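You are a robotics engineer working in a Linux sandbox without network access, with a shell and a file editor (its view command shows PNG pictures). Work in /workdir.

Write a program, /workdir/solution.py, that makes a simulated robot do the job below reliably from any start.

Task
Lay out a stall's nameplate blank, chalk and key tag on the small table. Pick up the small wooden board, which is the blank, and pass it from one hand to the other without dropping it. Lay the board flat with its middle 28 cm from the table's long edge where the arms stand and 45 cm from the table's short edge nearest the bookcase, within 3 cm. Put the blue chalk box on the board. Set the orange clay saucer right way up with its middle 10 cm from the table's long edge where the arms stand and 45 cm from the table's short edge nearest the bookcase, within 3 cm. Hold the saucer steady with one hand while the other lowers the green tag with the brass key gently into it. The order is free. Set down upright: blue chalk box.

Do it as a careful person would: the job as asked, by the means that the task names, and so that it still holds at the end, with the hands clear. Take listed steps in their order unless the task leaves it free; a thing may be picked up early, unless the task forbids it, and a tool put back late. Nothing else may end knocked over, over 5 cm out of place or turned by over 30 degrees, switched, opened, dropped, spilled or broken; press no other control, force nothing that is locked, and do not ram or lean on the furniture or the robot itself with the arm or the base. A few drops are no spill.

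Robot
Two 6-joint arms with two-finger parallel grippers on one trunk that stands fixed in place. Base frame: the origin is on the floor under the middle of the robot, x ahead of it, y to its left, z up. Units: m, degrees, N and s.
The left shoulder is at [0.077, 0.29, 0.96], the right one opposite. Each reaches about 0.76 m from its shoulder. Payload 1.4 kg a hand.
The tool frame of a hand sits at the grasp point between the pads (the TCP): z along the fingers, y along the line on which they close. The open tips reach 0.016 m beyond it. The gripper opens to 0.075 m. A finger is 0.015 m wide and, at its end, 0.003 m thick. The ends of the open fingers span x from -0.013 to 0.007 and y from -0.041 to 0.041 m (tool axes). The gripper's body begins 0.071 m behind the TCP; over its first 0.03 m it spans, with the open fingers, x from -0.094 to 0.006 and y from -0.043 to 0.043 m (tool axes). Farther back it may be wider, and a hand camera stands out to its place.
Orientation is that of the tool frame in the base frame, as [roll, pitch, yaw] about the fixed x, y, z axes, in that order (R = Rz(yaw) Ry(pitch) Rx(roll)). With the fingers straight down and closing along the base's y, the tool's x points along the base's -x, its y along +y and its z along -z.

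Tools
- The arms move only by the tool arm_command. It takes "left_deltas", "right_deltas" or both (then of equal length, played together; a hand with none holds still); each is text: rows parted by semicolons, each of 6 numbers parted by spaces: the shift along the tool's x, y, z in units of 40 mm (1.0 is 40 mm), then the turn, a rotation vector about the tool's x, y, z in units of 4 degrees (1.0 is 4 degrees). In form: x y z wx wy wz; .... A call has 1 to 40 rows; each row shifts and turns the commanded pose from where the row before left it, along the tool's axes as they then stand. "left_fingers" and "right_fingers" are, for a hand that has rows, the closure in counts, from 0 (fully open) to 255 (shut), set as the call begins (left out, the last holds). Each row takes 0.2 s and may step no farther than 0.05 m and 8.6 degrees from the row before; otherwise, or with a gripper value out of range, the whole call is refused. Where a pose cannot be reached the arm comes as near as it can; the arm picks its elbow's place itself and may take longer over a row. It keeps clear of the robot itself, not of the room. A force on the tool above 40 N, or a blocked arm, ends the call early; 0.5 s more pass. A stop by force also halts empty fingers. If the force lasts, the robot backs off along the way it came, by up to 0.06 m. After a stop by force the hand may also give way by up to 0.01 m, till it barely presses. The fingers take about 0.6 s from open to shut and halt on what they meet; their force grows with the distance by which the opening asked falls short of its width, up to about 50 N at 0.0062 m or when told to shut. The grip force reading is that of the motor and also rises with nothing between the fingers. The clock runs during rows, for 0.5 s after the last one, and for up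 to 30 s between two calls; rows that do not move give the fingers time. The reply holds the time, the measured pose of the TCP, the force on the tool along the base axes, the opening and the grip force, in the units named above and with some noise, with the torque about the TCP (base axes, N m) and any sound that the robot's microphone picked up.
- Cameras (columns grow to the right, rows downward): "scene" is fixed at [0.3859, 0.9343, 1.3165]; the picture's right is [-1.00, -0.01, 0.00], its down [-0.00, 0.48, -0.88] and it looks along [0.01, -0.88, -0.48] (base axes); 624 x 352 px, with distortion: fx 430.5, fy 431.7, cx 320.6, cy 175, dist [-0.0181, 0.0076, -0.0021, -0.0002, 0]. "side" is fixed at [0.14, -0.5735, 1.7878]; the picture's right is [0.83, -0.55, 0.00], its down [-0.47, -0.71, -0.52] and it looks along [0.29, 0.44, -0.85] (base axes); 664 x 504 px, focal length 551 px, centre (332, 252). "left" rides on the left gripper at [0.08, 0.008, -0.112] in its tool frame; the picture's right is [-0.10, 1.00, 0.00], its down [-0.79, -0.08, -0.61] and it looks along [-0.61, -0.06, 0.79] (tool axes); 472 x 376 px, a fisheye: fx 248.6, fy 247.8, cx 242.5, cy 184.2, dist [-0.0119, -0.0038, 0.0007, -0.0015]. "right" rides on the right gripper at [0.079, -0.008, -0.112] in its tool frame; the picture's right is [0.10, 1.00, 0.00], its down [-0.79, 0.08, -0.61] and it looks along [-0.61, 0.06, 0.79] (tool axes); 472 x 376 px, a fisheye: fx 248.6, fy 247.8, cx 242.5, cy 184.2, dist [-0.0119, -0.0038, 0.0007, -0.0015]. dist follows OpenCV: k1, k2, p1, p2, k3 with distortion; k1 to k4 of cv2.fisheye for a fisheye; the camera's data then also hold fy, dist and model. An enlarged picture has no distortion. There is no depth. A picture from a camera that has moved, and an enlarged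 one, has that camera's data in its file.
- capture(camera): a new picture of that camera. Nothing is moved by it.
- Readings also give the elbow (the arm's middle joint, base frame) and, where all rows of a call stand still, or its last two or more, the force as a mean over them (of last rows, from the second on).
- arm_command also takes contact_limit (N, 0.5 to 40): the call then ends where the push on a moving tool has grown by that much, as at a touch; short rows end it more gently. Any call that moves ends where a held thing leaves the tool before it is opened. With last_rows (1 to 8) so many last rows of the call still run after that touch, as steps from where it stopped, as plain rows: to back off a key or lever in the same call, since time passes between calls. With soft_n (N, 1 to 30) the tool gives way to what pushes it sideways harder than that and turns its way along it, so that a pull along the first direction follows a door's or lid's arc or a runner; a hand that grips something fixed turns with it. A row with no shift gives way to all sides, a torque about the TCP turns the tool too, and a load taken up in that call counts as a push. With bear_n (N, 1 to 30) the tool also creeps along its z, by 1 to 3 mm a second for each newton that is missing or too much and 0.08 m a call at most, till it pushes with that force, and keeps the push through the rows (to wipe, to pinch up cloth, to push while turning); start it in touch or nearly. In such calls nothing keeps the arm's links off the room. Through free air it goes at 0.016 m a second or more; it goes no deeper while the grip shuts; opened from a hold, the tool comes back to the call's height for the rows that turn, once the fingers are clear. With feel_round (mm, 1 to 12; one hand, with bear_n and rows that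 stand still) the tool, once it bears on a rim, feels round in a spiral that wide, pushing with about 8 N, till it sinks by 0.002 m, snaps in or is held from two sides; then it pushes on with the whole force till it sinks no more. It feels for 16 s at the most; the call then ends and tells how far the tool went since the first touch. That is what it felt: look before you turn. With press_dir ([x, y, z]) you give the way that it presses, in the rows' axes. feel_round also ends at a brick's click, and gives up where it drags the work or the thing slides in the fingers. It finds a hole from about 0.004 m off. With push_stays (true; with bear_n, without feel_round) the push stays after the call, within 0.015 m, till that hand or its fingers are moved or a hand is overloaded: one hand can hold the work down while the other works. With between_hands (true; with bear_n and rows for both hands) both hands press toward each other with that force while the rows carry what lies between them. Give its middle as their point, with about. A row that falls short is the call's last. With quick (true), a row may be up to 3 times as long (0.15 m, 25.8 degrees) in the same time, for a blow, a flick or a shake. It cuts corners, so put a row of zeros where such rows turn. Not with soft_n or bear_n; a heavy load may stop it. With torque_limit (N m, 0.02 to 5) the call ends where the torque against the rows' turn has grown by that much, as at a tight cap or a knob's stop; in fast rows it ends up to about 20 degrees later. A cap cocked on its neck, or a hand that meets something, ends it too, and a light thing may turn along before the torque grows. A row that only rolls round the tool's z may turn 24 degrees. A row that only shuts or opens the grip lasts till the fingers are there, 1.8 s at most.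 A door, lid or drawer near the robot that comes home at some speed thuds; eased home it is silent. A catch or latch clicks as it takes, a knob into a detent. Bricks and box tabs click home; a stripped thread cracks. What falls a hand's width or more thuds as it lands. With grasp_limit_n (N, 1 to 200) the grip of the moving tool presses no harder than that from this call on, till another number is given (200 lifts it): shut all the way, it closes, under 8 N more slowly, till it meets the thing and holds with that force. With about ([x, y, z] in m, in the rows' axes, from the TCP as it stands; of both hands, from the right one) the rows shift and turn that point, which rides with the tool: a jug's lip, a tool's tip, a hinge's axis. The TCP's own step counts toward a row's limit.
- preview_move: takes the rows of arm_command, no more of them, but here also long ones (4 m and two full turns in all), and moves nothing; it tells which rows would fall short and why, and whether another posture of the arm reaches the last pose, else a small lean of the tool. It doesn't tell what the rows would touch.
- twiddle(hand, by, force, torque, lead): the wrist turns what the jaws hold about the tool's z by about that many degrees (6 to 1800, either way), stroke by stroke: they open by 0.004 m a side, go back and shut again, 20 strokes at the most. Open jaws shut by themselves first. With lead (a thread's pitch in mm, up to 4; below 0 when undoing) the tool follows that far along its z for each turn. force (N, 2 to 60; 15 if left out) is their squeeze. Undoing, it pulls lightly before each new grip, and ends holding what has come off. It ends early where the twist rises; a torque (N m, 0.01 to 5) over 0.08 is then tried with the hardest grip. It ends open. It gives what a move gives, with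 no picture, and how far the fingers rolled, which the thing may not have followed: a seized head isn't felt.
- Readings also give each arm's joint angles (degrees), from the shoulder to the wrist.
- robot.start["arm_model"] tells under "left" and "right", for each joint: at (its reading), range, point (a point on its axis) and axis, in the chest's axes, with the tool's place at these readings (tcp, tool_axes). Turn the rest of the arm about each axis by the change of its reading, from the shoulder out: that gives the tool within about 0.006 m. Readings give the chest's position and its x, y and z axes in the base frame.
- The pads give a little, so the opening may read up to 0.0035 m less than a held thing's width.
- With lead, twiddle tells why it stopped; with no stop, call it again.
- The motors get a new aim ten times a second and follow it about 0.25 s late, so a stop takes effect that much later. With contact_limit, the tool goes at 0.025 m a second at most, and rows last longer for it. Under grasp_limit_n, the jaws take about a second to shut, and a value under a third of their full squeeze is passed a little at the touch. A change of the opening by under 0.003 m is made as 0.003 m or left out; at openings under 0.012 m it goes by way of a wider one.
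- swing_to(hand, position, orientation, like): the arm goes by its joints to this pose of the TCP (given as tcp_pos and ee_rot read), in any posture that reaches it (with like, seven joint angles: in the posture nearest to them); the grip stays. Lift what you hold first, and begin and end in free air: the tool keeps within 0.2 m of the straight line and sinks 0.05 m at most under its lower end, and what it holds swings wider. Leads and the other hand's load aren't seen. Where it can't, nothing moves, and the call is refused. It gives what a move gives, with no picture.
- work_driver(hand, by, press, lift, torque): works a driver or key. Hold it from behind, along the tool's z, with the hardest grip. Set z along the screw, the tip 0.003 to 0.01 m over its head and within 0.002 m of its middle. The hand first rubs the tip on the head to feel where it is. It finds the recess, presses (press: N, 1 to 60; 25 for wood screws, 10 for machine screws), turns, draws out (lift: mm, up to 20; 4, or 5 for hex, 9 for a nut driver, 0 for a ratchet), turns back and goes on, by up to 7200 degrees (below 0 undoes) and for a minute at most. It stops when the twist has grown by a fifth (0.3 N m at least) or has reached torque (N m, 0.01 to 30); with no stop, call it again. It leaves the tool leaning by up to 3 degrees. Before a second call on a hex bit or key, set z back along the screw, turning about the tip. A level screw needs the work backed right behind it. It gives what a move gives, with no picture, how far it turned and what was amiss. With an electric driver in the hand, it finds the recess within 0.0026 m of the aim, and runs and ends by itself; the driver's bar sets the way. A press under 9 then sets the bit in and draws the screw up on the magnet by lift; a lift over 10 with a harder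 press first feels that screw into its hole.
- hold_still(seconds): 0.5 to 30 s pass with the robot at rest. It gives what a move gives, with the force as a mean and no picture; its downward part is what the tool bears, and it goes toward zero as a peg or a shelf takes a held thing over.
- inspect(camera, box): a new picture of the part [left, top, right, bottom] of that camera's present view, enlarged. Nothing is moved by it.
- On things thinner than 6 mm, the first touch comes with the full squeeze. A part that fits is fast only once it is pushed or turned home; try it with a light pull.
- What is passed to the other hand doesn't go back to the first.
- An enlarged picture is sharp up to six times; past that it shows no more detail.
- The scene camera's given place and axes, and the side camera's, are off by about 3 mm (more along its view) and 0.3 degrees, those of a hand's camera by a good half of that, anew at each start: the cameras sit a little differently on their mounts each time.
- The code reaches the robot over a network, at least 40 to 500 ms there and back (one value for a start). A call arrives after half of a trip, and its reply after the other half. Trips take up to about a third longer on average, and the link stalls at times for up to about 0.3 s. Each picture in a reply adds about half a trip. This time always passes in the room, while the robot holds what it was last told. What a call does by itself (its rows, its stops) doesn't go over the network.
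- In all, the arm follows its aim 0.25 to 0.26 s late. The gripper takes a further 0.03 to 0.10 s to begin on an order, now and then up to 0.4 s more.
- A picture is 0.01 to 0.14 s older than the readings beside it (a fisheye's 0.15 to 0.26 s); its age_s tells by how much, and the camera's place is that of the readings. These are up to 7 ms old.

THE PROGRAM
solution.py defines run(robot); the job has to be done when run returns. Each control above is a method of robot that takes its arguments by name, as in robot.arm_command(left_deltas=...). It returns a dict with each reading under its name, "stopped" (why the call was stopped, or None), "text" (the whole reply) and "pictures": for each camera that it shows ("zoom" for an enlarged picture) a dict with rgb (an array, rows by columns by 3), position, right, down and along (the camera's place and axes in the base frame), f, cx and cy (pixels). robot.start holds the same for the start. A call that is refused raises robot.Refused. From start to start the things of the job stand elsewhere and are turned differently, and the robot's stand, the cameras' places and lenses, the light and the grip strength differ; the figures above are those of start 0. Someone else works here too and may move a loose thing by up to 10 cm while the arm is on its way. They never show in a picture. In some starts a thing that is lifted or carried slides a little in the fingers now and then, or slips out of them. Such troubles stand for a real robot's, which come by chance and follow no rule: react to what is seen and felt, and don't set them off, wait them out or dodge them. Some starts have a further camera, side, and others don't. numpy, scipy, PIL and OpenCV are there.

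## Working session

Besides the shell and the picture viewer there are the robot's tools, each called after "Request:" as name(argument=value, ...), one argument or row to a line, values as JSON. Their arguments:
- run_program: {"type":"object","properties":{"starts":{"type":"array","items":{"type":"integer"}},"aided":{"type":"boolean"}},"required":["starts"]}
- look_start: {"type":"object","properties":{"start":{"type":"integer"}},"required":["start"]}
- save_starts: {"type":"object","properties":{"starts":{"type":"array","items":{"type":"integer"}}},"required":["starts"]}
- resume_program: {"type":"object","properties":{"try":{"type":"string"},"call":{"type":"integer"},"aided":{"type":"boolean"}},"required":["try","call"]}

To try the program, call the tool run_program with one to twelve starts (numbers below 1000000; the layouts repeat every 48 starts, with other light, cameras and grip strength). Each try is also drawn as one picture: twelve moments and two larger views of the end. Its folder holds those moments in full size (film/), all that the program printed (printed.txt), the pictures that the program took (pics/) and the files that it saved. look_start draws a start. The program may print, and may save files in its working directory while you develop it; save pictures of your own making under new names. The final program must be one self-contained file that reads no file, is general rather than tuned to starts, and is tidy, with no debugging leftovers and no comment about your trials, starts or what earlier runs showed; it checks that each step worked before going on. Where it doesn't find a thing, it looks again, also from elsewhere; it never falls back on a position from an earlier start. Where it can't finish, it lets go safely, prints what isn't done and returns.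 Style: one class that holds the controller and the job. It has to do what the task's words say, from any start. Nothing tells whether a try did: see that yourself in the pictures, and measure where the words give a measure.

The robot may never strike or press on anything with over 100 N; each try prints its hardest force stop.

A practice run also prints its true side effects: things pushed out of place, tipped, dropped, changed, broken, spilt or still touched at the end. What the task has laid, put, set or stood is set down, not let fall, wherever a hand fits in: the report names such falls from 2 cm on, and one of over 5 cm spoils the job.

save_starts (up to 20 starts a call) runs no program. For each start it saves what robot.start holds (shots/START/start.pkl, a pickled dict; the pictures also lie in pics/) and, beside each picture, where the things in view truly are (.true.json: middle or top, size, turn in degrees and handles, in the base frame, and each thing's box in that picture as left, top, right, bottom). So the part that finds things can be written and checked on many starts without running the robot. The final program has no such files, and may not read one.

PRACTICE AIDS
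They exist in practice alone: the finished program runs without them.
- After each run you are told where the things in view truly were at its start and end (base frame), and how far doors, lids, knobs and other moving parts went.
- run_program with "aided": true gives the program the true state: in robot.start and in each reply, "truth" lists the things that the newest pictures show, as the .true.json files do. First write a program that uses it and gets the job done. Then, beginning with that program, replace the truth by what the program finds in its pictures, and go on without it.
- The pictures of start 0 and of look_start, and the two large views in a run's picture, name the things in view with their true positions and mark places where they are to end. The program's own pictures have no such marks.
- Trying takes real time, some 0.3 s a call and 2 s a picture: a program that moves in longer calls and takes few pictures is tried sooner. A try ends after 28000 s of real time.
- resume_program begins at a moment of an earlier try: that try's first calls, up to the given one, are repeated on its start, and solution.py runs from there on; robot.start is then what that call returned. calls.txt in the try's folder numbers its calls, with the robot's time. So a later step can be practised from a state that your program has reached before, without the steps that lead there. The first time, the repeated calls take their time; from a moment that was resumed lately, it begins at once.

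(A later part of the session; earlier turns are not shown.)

```bash
cd /workdir; cat src/d_sense.py
```

```text
class StallRobot:
    """Finds the things, keeps both arms calibrated against the table, plans the moves and does the job."""

    JAWS = {"board": 0.06, "chalk": 0.048, "saucer": 0.028, "tag": 0.068}
    LAYING_JAWS = 0.04
    HOVER = {"board": 0.035, "chalk": 0.04, "saucer": 0.035, "tag": 0.095}
    SQUEEZE = {"board": 50, "chalk": 20, "saucer": 35, "tag": 22}
    THICKNESS = {"board": (0.005, 0.018), "chalk": (0.017, 0.04), "saucer": (0.0025, 0.013), "tag": (0.033, 0.054)}
    WEIGHT = {"board": 1.9, "chalk": 0.8, "saucer": 1.5, "tag": 0.3}
    STIFFNESS = np.array([80, 80, 80, 10, 10, 10])
    DEAD_BAND = np.array([0.17, 0.7, 0.35, 0.4, 0.33, 0.3]) * DEG
    REST = {"left": np.array([15, -13, 106, 73, 0, 28]) * DEG, "right": np.array([-15, -13, 106, 73, 0, -28]) * DEG}
    PLAY = 0.45 * DEG
    STANDOFF = shift(z=-0.06)
    # The tag goes in with its ring's end raised, sweeps aside to fold the key and draws back to unfold the ring.
    LOWERING = (shift([0.006, 0.01, 0.013, 0, -0.005, -0.002], [-0.036, -0.008, 0.006, 0.002, 0, 0],
                      [0.046, 0.029, 0.016, 0.007, 0.002, -0.002])
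                @ turn(1, np.array([-20, -20, -20, -18, -6, 0]) * DEG))

    def __init__(self, robot):
        self.robot = robot
        self.reading = robot.start
        self.fixed = [name for name in robot.start["pictures"] if name not in HANDS]
        self.cameras = {name: camera_pose(robot.start["pictures"][name]) for name in self.fixed}
        self.mount = {h: inverse(self.read_tool(h)) @ camera_pose(robot.start["pictures"][h]) for h in HANDS}
        self.wood = {}
        self.things = {}
        self.held = {}
        self.handle_ways = np.arange(24) * 15 * DEG
        self.aim = {h: self.joints(h) for h in HANDS}
        self.lean = {h: np.zeros(6) for h in HANDS}
        self.trim = {h: np.zeros(6) for h in HANDS}
        self.seen_at = dict(self.aim)
        self.bias = {h: np.zeros(27) for h in HANDS}
        self.doubt = {h: self.first_doubt(h) for h in HANDS}
        self.random = np.random.default_rng(0)
        self.troubles = {h: [] for h in HANDS}
        self.latest = None
        self.passed = False
        self.tag_lowered = False

    # ---- Where the hands truly are ----

    def read_tool(self, hand):
        axes = Rotation.from_euler("xyz", self.reading[hand + "_ee_rot"], degrees=True).as_matrix()
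        return frame(axes, self.reading[hand + "_tcp_pos"])

    def joints(self, hand):
        return arm_joints(hand, self.read_tool(hand))

    def width(self, hand):
        return self.reading[hand + "_width"]

    def nearness(self, hand, joints):
        return np.exp(-0.5 * (norm(joints - self.seen_at[hand]) / (45 * DEG)) ** 2)

    def joint_error(self, hand, joints, bias):
        """True less read joint angles: an offset, a slope, sag under weight, and play near the last picture."""
        _, shoulder, elbow, pitch, _, _ = np.moveaxis(joints, -1, 0)
        lever = np.zeros_like(joints)
        lever[..., 3] = 0.11 * np.sin(shoulder + elbow + pitch)
        lever[..., 2] = lever[..., 3] + FOREARM * (np.sin(shoulder + elbow - FOREARM_KINK) - 1)
        lever[..., 1] = lever[..., 2] + UPPER_ARM * np.sin(shoulder) - 0.08
        offset, slope, sag, play = bias[:24].reshape(4, 6)
        away = joints - np.array([0, 20, 90, 70, 0, 0]) * DEG
        return offset + slope * away + sag * lever + play * self.nearness(hand, joints)[..., None]

    def true_frames(self, hand, joints, bias=None):
        bias = self.bias[hand] if bias is None else bias
        return [shift(*bias[24:]) @ f for f in arm_frames(hand, joints + self.joint_error(hand, joints, bias))]

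    def tool(self, hand):
        return self.true_frames(hand, self.joints(hand))[3]

    def joints_for(self, hand, tools):
        """The joint readings at which the tool truly has these poses, and the degrees left to a limit."""
        true = arm_joints(hand, shift(*-self.bias[hand][24:]) @ tools)
        joints = true - self.joint_error(hand, true - self.bias[hand][:6], self.bias[hand])
        stretch = 0.6 * (np.minimum(true[..., 2], joints[..., 2]) / DEG - 28)
        return joints, np.minimum(joint_slack(joints), stretch)

    def sensitivity(self, hand):
        joints, tool = self.joints(hand), self.tool(hand)
        return np.array([between(tool, self.true_frames(hand, joints, self.bias[hand] + step)[3])
                         for step in 1e-5 * np.eye(27)]).T / 1e-5

    def first_doubt(self, hand):
        """Covariance of an arm's errors before any picture: degrees in the joints, millimetres at the tips."""
        doubt = np.diag(np.r_[np.repeat([2.5 * DEG, 0.4 * DEG, 3.5 * DEG, self.PLAY], 6), 0.004, 0.004, 0.002] ** 2)
        tips = self.sensitivity(hand)[:3]
        return doubt - doubt @ tips.T @ np.linalg.solve(tips @ doubt @ tips.T + 0.007 ** 2 * np.eye(3), tips @ doubt)

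    # ---- The room ----

    def pose(self, kind):
        for hand, (name, in_tool) in self.held.items():
            if name == kind:
                return self.tool(hand) @ in_tool
        if kind not in self.things:
            raise RuntimeError(f"the {kind} is not to be seen")
        return self.things[kind]

    def holder(self, kind):
        return next((hand for hand, (name, _) in self.held.items() if name == kind), None)

    def goal(self, kind):
        """The table's frame has x away from the arms' edge; 45 cm along is its middle from either short edge."""
        depth, height = {"board": (0.28, BOARD[2]), "saucer": (0.10, SAUCER_HEIGHT)}[kind]
        return self.things["table"] @ shift(depth - TABLE[0] / 2, 0.45 - TABLE[1] / 2, height / 2)

    def shapes(self, kind, pose):
        if kind == "mug":
            handles = [(shift(*pose[:3, 3]) @ turn(2, way) @ shift(0.056, 0, 0.005), np.array([0.022, 0.008, 0.036]))
                       for way in self.handle_ways]
            return [(pose, np.array([MUG_RADIUS, MUG_HEIGHT / 2]) + 0.004)] + handles
        if kind == "tag":
            return [(pose, TAG / 2), (pose @ shift(0.056, -0.006, -0.005), np.array([0.03, 0.022, 0.002]))]
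        half = {"board": BOARD / 2, "chalk": CHALK / 2, "saucer": np.array([SAUCER_RIM, SAUCER_HEIGHT / 2])}
        return [(pose, half[kind])]

    def solids(self, skip=()):
        """The arms' stand and post, the wall, the bookcase, and the things that are not skipped."""
        table = self.things["table"]
        solids = [(shift(*STAND[0]), STAND[1]), (shift(-0.03, 0, 1.3), np.array([0.04, 0.45])),
                  (table @ shift(0.82), np.array([0.5, 2, 2])), (table @ shift(0.15, -1.1), np.array([0.19, 0.5, 1]))]
        solids += [(shift(*ARM_BASE[hand]), np.array([0.055, 0.08])) for hand in HANDS]
        for kind in self.things:
            if kind != "table" and kind not in skip:
                solids += self.shapes(kind, self.pose(kind))
        return solids

    def balls(self, hand, joints=None, opening=None, bias=None):
        """An arm as balls: 14 of the links, then the fingers from their tips, the gripper's body, and 4 of the camera."""
        frames = self.true_frames(hand, self.joints(hand) if joints is None else joints, bias)
        parts = link_balls() + (hand_balls(self.width(hand) if opening is None else opening),)
        return np.concatenate([carry_balls(pose, part) for pose, part in zip(frames, parts)], -2)

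    def idle_balls(self, hand):
        """An arm while the other one works: at rest, or where it is if it holds something."""
        return self.balls(hand, None if hand in self.held else self.REST[hand])

    def free_hands(self):
        return [hand for hand in HANDS if hand not in self.held]

    # ---- Seeing ----

    def develop(self, camera, picture):
        view = dict(picture, camera=camera, maps=colour_maps(picture, self.wood[camera]))
        view["soft"] = cv2.split(19 * np.sqrt(cv2.GaussianBlur(picture["rgb"].astype(np.float32), (0, 0), 0.7) + 6))
        view["pose"] = self.tool(camera) @ self.mount[camera] if camera in HANDS else self.cameras[camera]
        view["arms"] = np.vstack([self.balls(h)[:-4 if h == camera else None] + [0, 0, 0, 0.005] for h in HANDS])
        return view

    def close_ups(self, point, radius):
        """Enlarged pictures about a point from those fixed cameras that have it in view."""
        views = []
        for camera in self.fixed:
            lens = self.robot.start["pictures"][camera]
            local = apply(inverse(self.cameras[camera]), point[None])[0]
            size, middle = np.array(lens["rgb"].shape[1::-1]), pixels(lens, local)
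            half = size * np.clip(radius * lens["f"] / norm(local) / size[1], 1 / 12, 0.5)
            if (middle > 0).all() and (middle < size).all():
                middle = np.clip(middle, half, size - half)
                reply = self.robot.inspect(camera=camera, box=[int(v) for v in np.r_[middle - half, middle + half]])
                views.append(self.develop(camera, reply["pictures"]["zoom"]))
        return views

    def cover(self, view, kind):
        """A test for points (in the camera's frame) that the robot or another thing hides."""
        solids = self.solids((kind, "tag") + (("saucer", "board") if kind in ("tag", "chalk") else ()))
        solids = [solid for solid in solids if solid[1].max() < 1]
        if kind in ("tag", "chalk") and "board" in self.things and self.pose("board")[2, 3] > TABLE_Z + 0.03:
            solids += self.shapes("board", self.pose("board"))
        return lambda points: hidden(apply(view["pose"], points), view["pose"][:3, 3], view["arms"], solids)

    @staticmethod
    def probe(view, layer, points):
        return sample(view["maps"][layer], pixels(view, apply(inverse(view["pose"]), points)))

    def find_table(self, pictures):
        """Find the table in all cameras and align the fixed ones with it."""
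        cell = 0.01
        xs, ys = np.arange(-0.3, 1.3, cell), np.arange(-1.1, 1.1, cell)
        plane = np.stack(grid(xs, ys, [TABLE_Z]), -1)
        ahead = plane[(plane[:, 0] > 0.2) & (norm(plane[:, :2]) < 0.9)][::5]
        self.wood = {name: wood_tint(picture, ahead) for name, picture in pictures.items()}
        views = [self.develop(name, picture) for name, picture in pictures.items()]
        votes = sum(np.nan_to_num(self.probe(v, "table", plane) - 0.3) * (1 if v["camera"] in self.fixed else 0.3)
                    for v in views).reshape(len(xs), -1).astype(np.float32)
        around = np.stack(grid(np.arange(-60, 61) * cell, np.arange(-60, 61) * cell, [0]), -1)
        best = (-np.inf, None)
        for yaw in np.arange(-80, 81, 2) * DEG:
            inside = (np.abs(apply(turn(2, -yaw), around)[:, :2]) < TABLE[:2] / 2 + 1e-4).all(1)
            score = cv2.filter2D(votes, -1, inside.reshape(121, 121) / inside.sum(), borderType=cv2.BORDER_CONSTANT)
            if score.max() > best[0]:
                best = (score.max(), shift(*plane[score.argmax()]) @ turn(2, yaw))
        table = self.things["table"] = best[1]
        sightings, spread = [], [0.05, 0.05, 1e-4, 1e-4, 1e-4, 0.1]
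        for view in views:
            pivot = self.tool(view["camera"]) if view["camera"] in HANDS else view["pose"]
            sightings.append((view, "table", lambda x, at=len(spread), pivot=pivot, back=inverse(view["pose"]) @ pivot:
                              back @ inverse(nudged(pivot, x[at:at + 6])) @ nudged(table, x[:6]),
                              self.cover(view, "table")))
            spread += [0.005] * 3 + [3 * DEG] * 3 if view["camera"] in HANDS else [0.003] * 3 + [0.25 * DEG] * 3
        x, _, shares = fit_outlines(sightings, np.diag(np.square(spread)), (34, 24, 14, 8, 5, 4))
        if shares[:, 1].max() < 0.25:
            return False
        self.things["table"] = nudged(table, x[:6])
        for view, step in zip(views, x[6:].reshape(-1, 6)):
            if view["camera"] in self.fixed:
                self.cameras[view["camera"]] = nudged(view["pose"], step)
        top = apply(self.things["table"], np.stack(grid(np.linspace(-.3, .3, 30), np.linspace(-.44, .44, 44), [0]), -1))
        self.wood = {name: wood_tint(picture, top) for name, picture in pictures.items()}
        return True

    def ground(self, kind, point):
        """Height of what would carry a small thing at this point."""
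        for name, rise in (("saucer", SAUCER_FLOOR), ("board", BOARD[2])):
            if kind not in (name, "mug", "board") and name in self.things and self.pose(name)[2, 3] < TABLE_Z + 0.025:
                solid = self.shapes(name, self.pose(name))[0]
                if solid_distance(np.r_[point[:2], solid[0][2, 3]], solid) < 0:
                    return TABLE_Z + rise
        return TABLE_Z

    def filled(self, kind, pose, views):
        """The share of a thing's inside that shows its colour, or that of what belongs on it."""
        inner = apply(pose, np.vstack([body_points(kind) * s for s in (0.2, 0.45, 0.7)]))
        layers = {"saucer": ("saucer", "tag"), "board": ("board", "chalk")}.get(kind, (kind,))
        fill = np.concatenate([sum(self.probe(view, layer, inner) for layer in layers)
                               [~self.cover(view, kind)(apply(inverse(view["pose"]), inner))] for view in views])
        return np.nansum(np.minimum(fill, 1)) / max(np.isfinite(fill).sum(), 1)

    def match(self, kind, guess, views):
        """Fit a thing to the views from a guess: its pose, and how well that explains them (0 to 1)."""
        sightings = [(v, kind, lambda x, back=inverse(v["pose"]): back @ nudged(guess, x[:6]), self.cover(v, kind))
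                     for v in views]
        scale = max(v["f"] / norm(guess[:3, 3] - v["pose"][:3, 3]) for v in views)
        reaches = [int(np.clip(scale * r, 4, 40)) for r in (0.025, 0.018, 0.012, 0.007, 0.004, 0.003)]
        spin = 1e-4 if kind in ("saucer", "mug") else 0.6
        slack = 0.005 if kind == "mug" else 0.03
        x, _, shares = fit_outlines(sightings, np.diag(np.square([slack, slack, 1e-4, 1e-4, 1e-4, spin])), reaches)
        pose = nudged(guess, x)
        return pose, shares[:, 1].sum() / max(shares[:, 0].sum(), 0.5) * ramp(self.filled(kind, pose, views), 0.1, 0.8)

    def best_match(self, kind, guesses, views):
        return max((self.match(kind, guess, views) for guess in guesses), key=lambda found: found[1])

    def resting(self, kind, point, yaw, stance):
        return shift(point[0], point[1], self.ground(kind, point)) @ turn(2, yaw) @ stance

    def levelled(self, kind, pose):
        """The resting pose that is nearest to a pose."""
        poses = [self.resting(kind, pose[:3, 3], heading(pose), stance) for stance in self.stances(kind)]
        return min(poses, key=lambda level: norm(between(pose, level)))

    def stances(self, kind):
        """The ways a thing may rest: its pose over the point that carries it."""
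        if kind == "board":
            return [shift(z=MUG_HEIGHT + BOARD[2] / 2), shift(z=BOARD[2] / 2)]
        return [shift(z={"chalk": CHALK[2], "saucer": SAUCER_HEIGHT, "tag": TAG[2], "mug": MUG_HEIGHT}[kind] / 2)]

    def search(self, kind, views):
        """Look for a thing all over the table: its best pose and how well that matches."""
        cell = 0.005
        xs, ys = np.arange(-0.34, 0.32, cell), np.arange(-0.47, 0.47, cell)
        plane = apply(self.things["table"], np.stack(grid(xs, ys, [0]), -1))
        size = np.ptp(body_points(kind), axis=0)[:2]
        yaws = [0] if kind in ("saucer", "mug") else heading(self.things["table"]) + np.arange(4) * np.pi / 4
        best = (None, 0.0)
        for stance in self.stances(kind):
            layer = "blue" if kind == "chalk" else kind
            votes = sum(np.nan_to_num(self.probe(v, layer, plane + stance[:3, 3])) for v in views)
            if kind == "chalk":
                votes = votes + 0.2 * np.fmin.reduce([self.probe(v, kind, plane + stance[:3, 3]) for v in views])
            votes = ndimage.gaussian_filter(np.nan_to_num(votes).reshape(len(xs), -1), size.mean() / 4 / cell,
                                            mode="constant").ravel()
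            for _ in range(3):
                peak = plane[votes.argmax()]
                if votes.max() < 0.08 or best[1] > 0.7:
                    break
                votes[norm(plane - peak) < size.max() * 0.7] = 0
                pose, score = self.best_match(kind, [self.resting(kind, peak, yaw, stance) for yaw in yaws], views)
                if 0.05 < score < 0.8:
                    near = [pose @ shift(*size * way) for way in ((0, 0), (0.25, 0), (-0.25, 0), (0, 0.3), (0, -0.3))]
                    best = max(best, self.best_match(kind, near, views), key=lambda found: found[1])
                best = max(best, (pose, score), key=lambda found: found[1])
        return best

    def key_side(self, pose, views):
        """Above zero if the tag's green lug, ring and key are at the pose's +x end."""
        lug = np.stack(grid([0.0275, 0.029, 0.0305], np.linspace(-0.006, 0.006, 7), [-0.002]), -1)
        ring = np.stack(grid(np.linspace(0.036, 0.08, 23), np.linspace(-0.02, 0.02, 21), [-0.005]), -1)
        total = 0.0
        for view in views:
            span = view["f"] / norm(pose[:3, 3] - view["pose"][:3, 3])
            light = tints(view["rgb"])[..., 2]
            view["maps"]["detail"] = np.abs(cv2.GaussianBlur(light, (0, 0), max(0.0005 * span, 0.3))
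                                            - cv2.GaussianBlur(light, (0, 0), max(0.002 * span, 1.2)))
            for sign, end in ((1, pose), (-1, pose @ turn(2, np.pi))):
                for layer, points, gain in (("tag", lug, 1), ("detail", ring, 12)):
                    points = apply(end, points)
                    clear = ~self.cover(view, "tag")(apply(inverse(view["pose"]), points))
                    total += sign * gain * np.mean(np.nan_to_num(self.probe(view, layer, points)) * clear)
        return total

    def find_handle(self, views):
        """The ways in which the mug's handle may point, likeliest first: not where bare table or bare wall shows."""
        ways, arc = heading(self.things["table"]) + np.arange(24) * 15 * DEG, np.linspace(-0.9, 0.9, 7)
        bow = np.c_[0.04 + 0.031 * np.cos(arc), 0 * arc, 0.028 * np.sin(arc)]
        body = self.things["mug"], np.array([MUG_RADIUS, MUG_HEIGHT / 2])
        points = apply(shift(*body[0][:3, 3]) @ turn(2, ways), bow).reshape(-1, 3)
        bare = []
        for view in views:
            span = view["f"] / norm(body[0][:3, 3] - view["pose"][:3, 3])
            light = tints(view["rgb"])[..., 2] - self.wood[view["camera"]][2]
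            wide, near = int(0.018 * span) + 3, int(0.012 * span) + 2
            dark = (ndimage.black_tophat(light, wide) > 0.2) | (light < -1)
            streak = ndimage.white_tophat(ndimage.gaussian_filter(light, 0.002 * span), wide) > 0.2
            view["maps"].update(dark=ndimage.maximum_filter(1.0 * dark, near),
                                streak=ndimage.maximum_filter(1.0 * streak, near))
            clear = ~self.cover(view, "mug")(apply(inverse(view["pose"]), points))
            clear &= ~hidden(points, view["pose"][:3, 3], np.zeros((0, 4)), [body])
            table = (self.probe(view, "dark", points) < 0.5) & (self.probe(view, "table", points) > 0.3)
            wall = (self.probe(view, "streak", points) < 0.5) & (self.probe(view, "mug", points) > 0.9)
            bare.append((clear * (table + 0.7 * wall)).reshape(len(ways), -1).mean(1))
        bare = ndimage.uniform_filter1d(np.max(bare, 0), 3, mode="wrap")
        possible = ndimage.minimum_filter1d(bare, 3, mode="wrap") < bare.min() + 0.38
        return ways[possible][np.argsort(ndimage.uniform_filter1d(bare, 5, mode="wrap")[possible])]

    def find_mug(self, views):
        """The mug stands under the raised board, or else where it stood or near there."""
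        carries = "board" in self.things and not self.holder("board") and self.pose("board")[2, 3] > TABLE_Z + 0.05
        if not carries and "mug" not in self.things:
            return
        guess = self.levelled("mug", self.things["board" if carries else "mug"])
        pose, score = self.match("mug", guess, views)
        if score < 0.4 and not carries and not self.held:
            around = np.linspace(-0.09, 0.09, 7)
            pose = max(shift(*grid(around, around)) @ guess, key=lambda spot: self.filled("mug", spot, views))
            pose, score = self.match("mug", self.match("mug", pose, views)[0], views)
        self.things["mug"] = pose if score > 0.4 and norm(between(guess, pose)[:3]) > 0.02 else guess
        if not self.held:
            self.handle_ways = self.find_handle(views)

    def locate(self, kind, views):
        """Bring a thing's pose up to date; it is forgotten only if its place is in sight and it isn't there."""
        old = self.levelled(kind, self.things[kind]) if kind in self.things else None
        pose, score = (None, 0.0) if old is None else self.match(kind, old, views)
        if score < 0.65 and kind == "tag" and self.tag_lowered and old is not None and self.filled(kind, old, views) > 0.2:
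            return
        if score < 0.65:
            pose, score = max((pose, score), self.search(kind, views), key=lambda found: found[1])
        if score < 0.4:
            if old is not None and self.filled(kind, old, views) > 0.45:
                self.things[kind] = old
            elif old is not None and any(self.in_sight(view, kind, old) > 0.6 for view in views):
                del self.things[kind]
            return
        if kind == "tag" and (old is None or norm(between(old, pose)[:3]) > 0.008):
            near = self.close_ups(pose[:3, 3], 0.08) + [view for view in views if view["camera"] in HANDS]
            pose, _ = self.best_match(kind, pose @ turn(2, np.arange(3) * np.pi / 3), near)
            pose = pose if self.key_side(pose, near) > 0 else pose @ turn(2, np.pi)
        elif kind == "tag":
            pose = old
        self.things[kind] = pose

    def in_sight(self, view, kind, pose):
        points = apply(pose, body_points(kind))
        clear = ~self.cover(view, kind)(apply(inverse(view["pose"]), points))
        return np.mean(clear & np.isfinite(self.probe(view, kind, points)))

    def survey(self, pictures=None):
        """Find all loose things anew, with the fixed cameras and those of the free hands."""
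        views = []
        for camera in self.fixed + self.free_hands():
            picture = (pictures or self.robot.capture(camera=camera)["pictures"])[camera]
            if camera in HANDS:
                self.look(camera, picture=picture)
            views.append(self.develop(camera, picture))
        for kind in ("board", "mug", "saucer", "chalk", "tag"):
            if kind == "mug":
                self.find_mug(views)
            elif not self.holder(kind):
                self.locate(kind, views)
        return views

    def leeway(self, hand, kind, target):
        """How far a thing may lie from where it is believed: in tool axes if this hand holds it, else base axes."""
        if kind == "table":
            return [5e-4, 5e-4, 1e-4, 1e-4, 1e-4, 1e-3]
        if self.holder(kind) == hand and kind == "tag":
            return [0.004, 0.002, 0.002, 0.02, 0.02, 0.1]
        if self.holder(kind) == hand:
            return [0.005, 0.002, 0.005, 0.05, 0.06 if kind == "board" else 0.15, 0.05]
        if self.holder(kind):
            return [0.005, 0.005, 0.005, 0.04, 0.04, 0.05]
        slack = 0.003 if kind != target else 0.005 if kind == "board" else 0.012
        spin = {"saucer": 1e-4, "board": 0.04, "tag": 0.2, "chalk": 0.2 if kind == target else 0.04}[kind]
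        return [slack, slack, 5e-4, 1e-4, 1e-4, spin]

    def look(self, hand, target=None, picture=None):
        """Fit the hand's true pose and the things to a picture of its camera; tells if the target is there.

        A hand's camera sees the board edge on, so for the board the fixed cameras join in.
        """
        joints = self.joints(hand)
        keep = np.ones(27)
        keep[18:24] = 0.9 * self.nearness(hand, joints)
        self.bias[hand][18:24] *= self.nearness(hand, joints)
        self.doubt[hand] = self.doubt[hand] * np.outer(keep, keep) + np.diag((1 - keep ** 2) * self.PLAY ** 2)
        self.seen_at[hand] = joints
        view = self.latest = self.develop(hand, picture or self.robot.capture(camera=hand)["pictures"][hand])
        tool, slopes = self.tool(hand), self.sensitivity(hand)
        before = slopes @ self.doubt[hand] @ slopes.T
        poses = {kind: self.pose(kind) for kind in self.things if kind != "mug"}
        kinds = [k for k in poses if k in ("table", target) or self.in_sight(view, k, poses[k]) > 0.2]
        afar = self.close_ups(poses["board"][:3, 3], 0.15) if target == "board" else []
        back = inverse(self.mount[hand])

        def in_tool(kind, x):
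            step = x[6 * kinds.index(kind) + 6 + 3 * len(afar):][:6]
            if self.holder(kind) == hand:
                return nudged(np.eye(4), step) @ self.held[hand][1]
            return inverse(nudged(tool, x[:6])) @ nudged(poses[kind], step)

        def from_afar(index, x):
            camera = nudged(afar[index]["pose"], np.r_[x[6 + 3 * index:][:3], 0, 0, 0])
            return inverse(camera) @ nudged(tool, x[:6]) @ in_tool(target, x)

        for last in (False, True):
            slack = np.concatenate([[0.003] * 3 * len(afar)] + [self.leeway(hand, k, target) for k in kinds])
            sightings = [(view, k, lambda x, k=k: back @ in_tool(k, x), self.cover(view, k)) for k in kinds]
            sightings += [(v, target, functools.partial(from_afar, i), self.cover(v, target))
                          for i, v in enumerate(afar) if target in kinds]
            x, after, shares = fit_outlines(sightings, linalg.block_diag(before, np.diag(slack ** 2)), (34, 24, 14, 8, 5, 5))
            totals = [shares[[sighting[1] == k for sighting in sightings]].sum(0) for k in kinds]
            found = [k for k, (seen, good) in zip(kinds, totals) if good > max(0.4 * seen, 0.1) or k == "table"]
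            if last or found == kinds:
                break
            kinds = found
        if x[:6] @ np.linalg.solve(before, x[:6]) < 50:
            gain = self.doubt[hand] @ slopes.T @ np.linalg.inv(before)
            self.bias[hand] += gain @ x[:6]
            self.doubt[hand] -= gain @ (before - after[:6, :6]) @ gain.T
        view["pose"] = self.tool(hand) @ self.mount[hand]
        if target in found:
            self.things[target] = self.tool(hand) @ in_tool(target, x)
            holder = self.holder(target)
            if holder:
                self.held[holder] = (target, inverse(self.tool(holder)) @ self.things[target])
        return target in found
```

```bash
cd /workdir; cat src/f_job.py
```

```text
    # ---- Planning ----

    def room_at(self, kind, poses, skip=()):
        """Distance from a thing at each of the poses to the other things."""
        balls = carry_balls(poses, thing_balls(kind))
        return np.min([(solid_distance(balls[..., :3], solid) - balls[..., 3]).min(-1)
                       for solid in self.solids((kind, *skip))], 0)

    def take_cost(self, hand, kind, tools, skip=(), other=None, start=0.0):
        """Cost of approaching, gripping and lifting with the tool at these poses."""
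        cost = start + self.reach_cost(hand, shift(z=self.HOVER[kind]) @ tools) / 3
        cost = self.cost(hand, tools @ self.STANDOFF, self.JAWS[kind], None, (kind, *skip), other, 2 * cost) / 2
        cost = self.cost(hand, tools, self.JAWS[kind], None, (kind, *skip), other, cost)
        return self.cost(hand, tools @ shift(z=-0.028), self.JAWS[kind], None, (kind, *skip), other, 9 * cost) / 9

    def plan_carry(self, kind, targets, penalty=0.0, skip=(), onto=None, hands=None, other=None, limit=np.inf):
        """The cheapest (cost, hand, source pose, grip, target) that brings a thing to one of the targets."""
        best = (np.inf,)
        holder, pose = self.holder(kind), self.pose(kind)
        sources = pose @ turn(2, np.arange(24 if kind == "saucer" else 1) * 15 * DEG)
        under = (*skip, "saucer", "board") if self.ground(kind, pose[:3, 3]) > TABLE_Z else skip
        ways, start = (inverse(self.held[holder][1])[None], np.zeros(1)) if holder else grips(kind)
        start = np.where(start + np.min(penalty) < limit, start, np.inf)
        for hand in [holder] if holder else hands or self.free_hands():
            partner = self.idle_balls(OTHER[hand]) if other is None else other
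            take = start[None] if holder else self.take_cost(hand, kind, sources[:, None] @ ways, under, partner, start)
            cost = self.take_cost(hand, kind, targets[:, None] @ seated(kind, ways), (*skip, onto), partner,
                                  take.min(0) + np.reshape(penalty, (-1, 1)))
            for stage in self.LOWERING[:3:2] if kind == "tag" else ():
                cost = self.cost(hand, targets[:, None] @ stage @ ways, TAG[1], None, (kind, onto, *skip), partner,
                                 3 * cost) / 3
            target, way = np.unravel_index(cost.argmin(), cost.shape)
            if cost.min() < best[0]:
                best = (cost.min(), hand, sources[take[:, way].argmin()], ways[way], targets[target])
        return best

    def laying(self, flat, grip):
        """Tool poses that lay the board: far edge on the table, near edge on the lowered finger, finger drawn out."""
        way = np.arctan2(grip[1, 2], grip[0, 2])
        edge = int(round(way / (np.pi / 2)))
        hinge = turn(2, edge * np.pi / 2) @ shift(BOARD[edge % 2] / 2, 0, -BOARD[2] / 2)
        local = inverse(hinge) @ grip
        touch = hinge @ turn(1, np.arcsin(0.05 / max(0.071 - local[0, 3], 0.12))) @ local
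        tip = (grip @ shift(-0.003, 0, 0.013))[:3, 3]
        up = np.sign(grip[2, 1])
        under = shift(tip[0], tip[1], 0.001 - BOARD[2] / 2) @ turn(2, way)
        ramped = (turn(1, 26 * DEG) @ frame(TOOL_AT_ZERO) @ turn(2, up * np.pi / 2)
                  @ shift(0.003, up * (self.LAYING_JAWS / 2 + 0.003), -0.016))
        return flat @ touch, flat @ under @ ramped, flat @ under @ shift(-0.045, 0, 0.003) @ ramped

    def flat_poses(self, offsets):
        """Poses of the board lying on the table, its middle off the goal by these amounts either way."""
        x, y, yaw = grid(offsets, offsets, np.arange(24) * 15 * DEG)
        return self.goal("board") @ shift(x, y) @ turn(2, yaw)

    def laying_costs(self, hand, ways, flats, skip):
        """The cost of laying the board to each of the poses from each of the grips."""
        balls = carry_balls(flats, thing_balls("board"))
        beside = (solid_distance(balls[..., :3], self.shapes("saucer", self.goal("saucer"))[0]) - balls[..., 3]).min(-1)
        room, local = self.room_at("board", flats, skip), inverse(self.goal("board")) @ flats
        miss = norm(local[:, :2, 3])
        cost = np.where(room > 0.004, 3 * ramp(room, 0.025, 0.004) ** 2 + 1.5 * ramp(beside, 0.05, 0.0) ** 2, np.inf)
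        cost = cost + 0.6 * np.abs(np.sin(2 * heading(local))) ** 0.5 + np.minimum(200 * miss, 3 + 30 * miss)
        touch, under, out = np.moveaxis([self.laying(flats, grip) for grip in ways], 1, 0)
        partner = self.balls(OTHER[hand], self.REST[OTHER[hand]])
        cost = 2 * cost + self.reach_cost(hand, shift(z=0.04) @ touch) / 2 + self.reach_cost(hand, out) / 2
        for tools, opening in ((touch, BOARD[2]), (under, self.LAYING_JAWS), (out, self.LAYING_JAWS)):
            cost = self.cost(hand, tools, opening, None, ("board", *skip), partner, cost)
        return cost / 2

    def plan_laying(self, skip):
        """The cheapest (cost, hand, pose of the board): at the goal, or else as near to it as there is room."""
        hand, best = self.holder("board"), (np.inf,)
        for offsets in ([-0.008, 0, 0.008], np.linspace(-0.12, 0.12, 9)):
            flats = self.flat_poses(offsets)
            cost = self.laying_costs(hand, inverse(self.held[hand][1])[None], flats, skip)[0]
            if cost.min() < best[0]:
                best = (cost.min(), hand, flats[cost.argmin()])
            if best[0] < 6:
                break
        return best

    def plan_push(self, skip):
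        """The cheapest (cost, hand, tool's pose at the edge, board's pose after) to push the lying board."""
        edge, side, tilt = grid(np.arange(4), [0, np.pi], np.arange(-40, 41, 10) * DEG)
        board, ahead = self.pose("board"), turn(2, edge * np.pi / 2)
        way = (inverse(board @ ahead) @ self.goal("board"))[:, 0, 3]
        touch = ahead @ shift(-BOARD[edge % 2] / 2 - 0.011, 0, -0.002) @ pinch(side, tilt)
        steps = board @ ahead @ shift(np.linspace(-0.015, way, 5)) @ inverse(ahead)
        free = (way > 0.008) & (self.room_at("board", steps[2:], skip).min(0) > 0)
        best = (np.inf,)
        for hand in self.free_hands():
            cost = self.cost(hand, steps @ touch, self.JAWS["board"], None, ("board", *skip),
                             self.idle_balls(OTHER[hand]), np.where(free, -10 * way, np.inf)).max(0)
            cost += self.reach_cost(hand, shift(z=0.05) @ steps[0] @ touch)
            if cost.min() < best[0]:
                best = (cost.min(), hand, touch[cost.argmin()], steps[-1, cost.argmin()])
        return best

    def plan_pass(self, skip):
        """The cheapest (cost, giver, giver's grip, board's pose at the pass, receiver's grip)."""
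        ways, awkward = grips("board")
        x, y, z, yaw = grid([0.38, 0.44, 0.5, 0.56], np.arange(-3, 4) * 0.06, [0.9, 0.96], np.arange(18) * 20 * DEG)
        meetings = shift(x, y, z) @ turn(2, yaw)
        detour = 2 * norm(meetings[:, :3, 3] - self.goal("board")[:3, 3])
        holder, best = self.holder("board"), (np.inf,)
        for giver in [holder] if holder else HANDS:
            taker = OTHER[giver]
            if holder:
                firsts, first_cost = inverse(self.held[holder][1])[None], np.zeros(1)
            else:
                firsts = ways
                first_cost = self.take_cost(giver, "board", self.pose("board") @ ways, skip,
                                            self.idle_balls(taker), awkward)
            if first_cost.min() > best[0] or np.isinf(first_cost.min()):
                continue
            lays = np.sort(self.laying_costs(taker, ways, self.flat_poses([0]), skip), axis=1)
            second_cost = awkward + 0.6 * lays[:, 0] + 0.4 * np.minimum(lays[:, 1], lays[:, 0] + 5)
            ones, twos = np.argsort(first_cost)[:14], np.argsort(second_cost)[:60]
            give = first_cost[ones, None] + self.reach_cost(giver, meetings @ firsts[ones, None]) + detour
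            tools = meetings @ ways[twos, None]
            take = second_cost[twos, None] + self.reach_cost(taker, tools) + self.reach_cost(taker, tools @ self.STANDOFF)
            apart = ball_gap(carry_balls(firsts[ones, None], hand_balls(OPEN)), carry_balls(ways[twos], hand_balls(OPEN)))
            total = give[:, None] + take + np.where(apart > 0.03, 2 * ramp(apart, 0.06, 0.03), np.inf)[..., None]
            for pair in np.argsort(total.min(-1), axis=None)[:40]:
                i, j = np.unravel_index(pair, apart.shape)
                if total[i, j].min() >= best[0]:
                    break
                spots = np.argsort(total[i, j])[:6]
                first, second = meetings[spots] @ firsts[ones[i]], meetings[spots] @ ways[twos[j]]
                giving, taking = self.joints_for(giver, first)[0], self.joints_for(taker, second)[0]
                gap = np.minimum(self.clearance(giver, giving, OPEN, None, ("board",), self.balls(taker, taking, OPEN)),
                                 self.clearance(taker, taking, OPEN, None, ("board",), self.balls(giver, giving, OPEN)))
                cost = total[i, j, spots] + np.where(gap > 0.01, 2 * ramp(gap, 0.035, 0.01), np.inf)
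                if cost.min() < best[0]:
                    best = (cost.min(), giver, firsts[ones[i]], meetings[spots[cost.argmin()]], ways[twos[j]])
        return best

    def plan_tag(self, skip):
        """The cheapest (cost, hand, tag's grip, tag's target, saucer's pose, steadying grip)."""
        turned = self.pose("saucer") @ turn(2, np.arange(24) * 15 * DEG)
        targets = turned @ shift(-0.014, 0.01, SAUCER_FLOOR + (TAG[2] - SAUCER_HEIGHT) / 2)
        ways, awkward = grips("saucer")
        awkward[norm((ways - seated("saucer", ways))[:, :3, 1]) > 0.01] = np.inf
        best = (np.inf,)
        for hand in [self.holder("tag")] if self.holder("tag") else HANDS:
            helper = OTHER[hand]
            alone = self.plan_carry("tag", targets, 0, skip, "saucer", [hand], None, best[0])[0]
            tools = turned[:, None] @ ways
            steady = self.take_cost(helper, "saucer", tools, (*skip, "tag"), self.balls(hand, self.REST[hand]), awkward)
            for index in np.argsort(steady, axis=None)[:60]:
                i, j = np.unravel_index(index, steady.shape)
                if steady[i, j] + alone >= best[0] - 0.3:
                    break
                arm = self.balls(helper, self.joints_for(helper, tools[i, j])[0], 0.005)
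                plan = self.plan_carry("tag", targets, steady[i, j], skip, "saucer", [hand], arm, best[0])
                if plan[0] < best[0]:
                    best = (plan[0], hand, plan[3], plan[4], turned[i], ways[j])
        return best

    # ---- The job ----

    def carry(self, kind, plan, onto=None):
        """Carry out a plan of plan_carry."""
        _, hand, source, grip, target = plan
        self.rest(OTHER[hand])
        if not self.holder(kind):
            self.things[kind] = source
            self.pick_up(hand, kind, grip)
        self.set_down(hand, target, onto)

    def put_aside(self, kind):
        """Take a thing to a free spot away from the goals and from the board; tells if there was a way."""
        x, y, yaw = grid(np.arange(-0.23, 0.2, 0.05), np.arange(-0.37, 0.38, 0.053), np.arange(8) * np.pi / 4)
        spots = self.things["table"] @ shift(x, y) @ turn(2, yaw) @ self.stances(kind)[0]
        busy = [self.goal("board"), self.goal("saucer"), self.things.get("board", self.goal("board"))]
        away = np.min([norm(spots[:, :2, 3] - pose[:2, 3]) for pose in busy], 0)
        room = self.room_at(kind, spots)
        above = shift(z=0.1) @ spots @ pinch(np.array([[0], [np.pi]]), 0)
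        penalty = np.min([self.reach_cost(hand, above) for hand in HANDS], (0, 1), initial=4)
        penalty = penalty + 6 * ramp(away, 0.3, 0.19) + 2 * ramp(room, 0.1, 0.03)
        penalty = np.where((room > 0.03) & (away > 0.19), penalty, np.inf)
        for limit in (3, np.inf):
            plan = self.plan_carry(kind, spots, penalty, limit=limit)
            if plan[0] < limit:
                break
        if np.isfinite(plan[0]):
            self.carry(kind, plan)
        return np.isfinite(plan[0])

    def unhindered(self, kind, planner, loose):
        """The planner's best plan for a thing; None if a thing had to be put aside first, for room or a new grip."""
        plan = planner(())
        loose = {name for name in loose if name in self.things}
        if plan[0] > 6 and loose:
            least = planner(loose)[0]
            costs = {name: planner(loose - {name})[0] for name in loose if least + 4 < plan[0]}
            if any(self.put_aside(name) for name in sorted(costs) if costs[name] >= min(least + 2, max(costs.values()))):
                return None
        if np.isfinite(plan[0]):
            return plan
        if kind != "board" and self.put_aside(kind):
            return None
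        raise RuntimeError(f"found no way to move the {kind}")

    def pass_board(self):
        """Take the board off its stand and pass it to the other hand."""
        if not self.holder("board"):
            tools = self.pose("board") @ grips("board")[0]
            while (len(self.handle_ways) > 6
                   and np.isfinite([self.take_cost(hand, "board", tools, SMALL_THINGS) for hand in HANDS]).sum() < 3):
                self.handle_ways = self.handle_ways[:-1]
            plan = self.unhindered("board", self.plan_pass, SMALL_THINGS)
            if plan is None:
                return
            self.rest(OTHER[plan[1]])
            self.pick_up(plan[1], "board", plan[2])
        plan = self.plan_pass(())
        if np.isinf(plan[0]):
            raise RuntimeError("found no way to pass the board")
        _, giver, first, meeting, second = plan
        taker = OTHER[giver]
        self.travel(giver, meeting @ first)
        self.look(giver, "board")
        self.close_on(taker, "board", second, self.SQUEEZE["board"])
        self.held = {taker: ("board", inverse(second))}
        self.passed = True
        self.let_go(giver, self.JAWS["board"])
        self.rest(giver)
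        self.look(taker, "board")

    def lay_board(self):
        """Rest the board's far edge on the table, lower the near edge on a finger, and draw the finger out."""
        plan = self.unhindered("board", self.plan_laying, SMALL_THINGS)
        if plan is None:
            return
        _, hand, flat = plan
        self.travel(hand, shift(z=0.04) @ self.laying(flat, inverse(self.held[hand][1]))[0])
        self.look(hand, "board")
        touch, under, out = self.laying(flat, inverse(self.held[hand][1]))
        self.slide(hand, shift(z=0.008) @ touch)
        self.settle(hand, shift(z=0.008) @ touch)
        self.slide(hand, shift(z=-0.002) @ touch, 0.02)
        del self.held[hand]
        self.things["board"] = flat
        self.jaws(hand, self.LAYING_JAWS)
        self.trim[hand] = np.zeros(6)
        self.slide(hand, under, 0.03)
        self.slide(hand, out, 0.04)
        self.slide(hand, shift(z=0.04) @ out)

    def push_board(self):
        """Push the lying board toward its goal with the tips of the open fingers."""
        plan = self.unhindered("board", self.plan_push, SMALL_THINGS)
        if plan is None:
            return
        _, hand, touch, after = plan
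        self.rest(OTHER[hand])
        self.jaws(hand, self.JAWS["board"], rows=1)
        behind = shift(*0.015 * np.sign(touch[:2, 3]) * (np.abs(touch[:2, 3]) > 0.03)) @ touch
        self.travel(hand, shift(z=0.05) @ self.pose("board") @ behind)
        if not self.look(hand, "board"):
            raise RuntimeError("the board is not where it was")
        self.slide(hand, self.pose("board") @ behind, 0.04)
        self.settle(hand, self.pose("board") @ behind)
        self.things["board"] = after
        self.slide(hand, after @ touch, 0.03)
        self.settle(hand, after @ touch)
        self.slide(hand, shift(z=0.03) @ after @ behind)

    def plan_chalk(self, skip):
        x, y, yaw = grid([-0.03, 0, 0.03], [-0.02, 0, 0.02], np.arange(24) * 15 * DEG)
        local = shift(x, y, (BOARD[2] + CHALK[2]) / 2) @ turn(2, yaw)
        margin = (BOARD[:2] / 2 - np.abs(apply(local, body_points("chalk"))[..., :2])).min((1, 2))
        penalty = np.where(margin > 0, 1.5 * ramp(margin, 0.035, 0) ** 2 + 8 * np.hypot(x, y), np.inf)
        return self.plan_carry("chalk", self.pose("board") @ local, penalty, skip, "board")

    def plan_saucer(self, skip):
        targets = self.goal("saucer") @ turn(2, np.arange(24) * 15 * DEG)
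        penalty = np.where(self.room_at("saucer", targets, skip) > 0.002, 0, np.inf)
        return self.plan_carry("saucer", targets, penalty, skip)

    def place_chalk(self):
        plan = self.unhindered("chalk", self.plan_chalk, ("tag", "saucer"))
        if plan:
            self.carry("chalk", plan, "board")

    def place_saucer(self):
        plan = self.unhindered("saucer", self.plan_saucer, ("tag", "chalk"))
        if plan:
            self.carry("saucer", plan)

    def place_tag(self):
        """One hand takes the tag; the other pinches the saucer's rim while key, ring and tag are laid into it."""
        self.tag_lowered = False
        plan = self.unhindered("tag", self.plan_tag, ())
        if plan is None:
            return
        if not self.holder("tag"):
            self.pick_up(plan[1], "tag", plan[2])
            fresh = self.plan_tag(())
            plan = fresh if np.isfinite(fresh[0]) else plan
        _, hand, _, target, saucer, steady = plan
        helper = OTHER[hand]
        self.things["saucer"] = saucer
        arriving = self.balls(helper, self.joints_for(helper, saucer @ steady @ shift(z=[0, -0.06]))[0]).reshape(-1, 4)
        if ball_gap(self.balls(hand), arriving) < 0.08:
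            self.travel(hand, self.REST[hand])
        self.close_on(helper, "saucer", steady, 12)
        self.set_down(hand, self.pose("saucer") @ inverse(saucer) @ target, "saucer")
        self.tag_lowered = self.grips_something(helper, "saucer")
        self.rest(hand)
        self.let_go(helper, self.JAWS["saucer"])

    def undone(self):
        """The parts of the job that the latest pictures do not show as done: (thing, step that does it, words)."""
        def offset(kind, origin):
            if origin is None or kind not in self.things or self.holder(kind):
                return np.full(3, np.inf)
            return np.abs((inverse(origin) @ self.things[kind])[:3, 3])

        checks = [
            (self.passed, "board", self.pass_board, "the board is not passed from hand to hand"),
            (norm(offset("board", self.goal("board"))) < 0.02, "board",
             self.lay_board if self.holder("board") else self.push_board, "the board does not lie in its place"),
            ((offset("chalk", self.things.get("board")) < [0.07, 0.04, 0.03]).all(), "chalk",
             self.place_chalk, "the chalk box does not stand on the board"),
            (norm(offset("saucer", self.goal("saucer"))) < (0.024 if self.tag_lowered else 0.016), "saucer",
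             self.place_saucer, "the saucer does not stand in its place"),
            (self.tag_lowered and norm(offset("tag", self.things.get("saucer"))) < 0.04, "tag",
             self.place_tag, "the tag is not lowered into the saucer"),
        ]
        return [check[1:] for check in checks if not check[0]]

    def ready(self, kind):
        """Whether a thing can be dealt with now: it is found, and what is to carry it lies on the table."""
        carrier = {"chalk": "board", "tag": "saucer"}.get(kind, "table")
        return kind in self.things and carrier in self.things and self.things[carrier][2, 3] < TABLE_Z + 0.025

    def look_around(self):
        """Survey the table; while a thing is missing, look again with the hands in other places."""
        self.survey()
        for change in ([35, 0, 0, 0, 0, 0], [-35, 0, 0, 0, 0, 0], [0, 35, -40, -10, 0, 0], [0, -15, 10, -20, 0, 0]):
            if all(kind in self.things for kind in self.JAWS):
                return
            for hand in self.free_hands()[::-1 if change[0] < 0 else 1]:
                self.attempt(self.travel, hand, self.REST[hand] + np.array(change) * DEG)
            self.survey()

    def attempt(self, step, *arguments):
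        try:
            step(*arguments)
        except (RuntimeError, self.robot.Refused) as setback:
            print("Setback:", setback)
            return False
        return True

    def recover(self):
        """After a setback: see what the hands still hold, free the empty ones and bring them out of the way."""
        self.reading = self.robot.hold_still(seconds=1)
        self.attempt(self.check_holds)
        for hand in sorted(HANDS, key=lambda hand: -self.tool(hand)[2, 3]):
            if np.abs(self.joints(hand) - self.REST[hand]).max() < 8 * DEG:
                continue
            self.troubles[hand].append(self.joints(hand))
            if hand not in self.held:
                self.attempt(self.let_go, hand, self.width(hand) + 0.02 * (self.reading[hand + "_finger_force"] > 5))
                self.attempt(self.rest, hand)
            elif self.tool(hand)[2, 3] < TABLE_Z + 0.08:
                self.attempt(self.slide, hand, shift(z=0.05) @ self.tool(hand))
            self.attempt(self.anchor, hand)

    def empty_hands(self):
        """Set down whatever is held."""
        for kind, _ in list(self.held.values()):
            if kind == "board":
                self.lay_board()
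            elif not self.put_aside(kind):
                raise RuntimeError(f"found no room to put the {kind} down")

    def work(self):
        pictures = self.robot.start["pictures"]
        if not self.find_table(pictures):
            self.attempt(self.rest, *HANDS)
            pictures = {camera: self.robot.capture(camera=camera)["pictures"][camera] for camera in pictures}
            if not self.find_table(pictures):
                print("Not done: nothing, since the table was not found")
                return
        self.survey(pictures)
        tries = collections.Counter()
        for _ in range(25):
            if not self.attempt(self.rest, *HANDS):
                self.recover()
            self.look_around()
            steps = [(kind, step) for kind, step, _ in self.undone() if self.ready(kind) and tries[step] < 7]
            if not steps:
                break
            kind, step = steps[0]
            tries[step] += 1
            if not self.attempt(step if self.holder(kind) or not self.held else self.empty_hands):
                self.recover()
        for _ in range(3):
            if not self.attempt(self.empty_hands):
                self.recover()
        self.attempt(self.rest, *HANDS)
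        for _, _, words in self.undone():
            print("Not done:", words)


def run(robot):
    StallRobot(robot).work()
```

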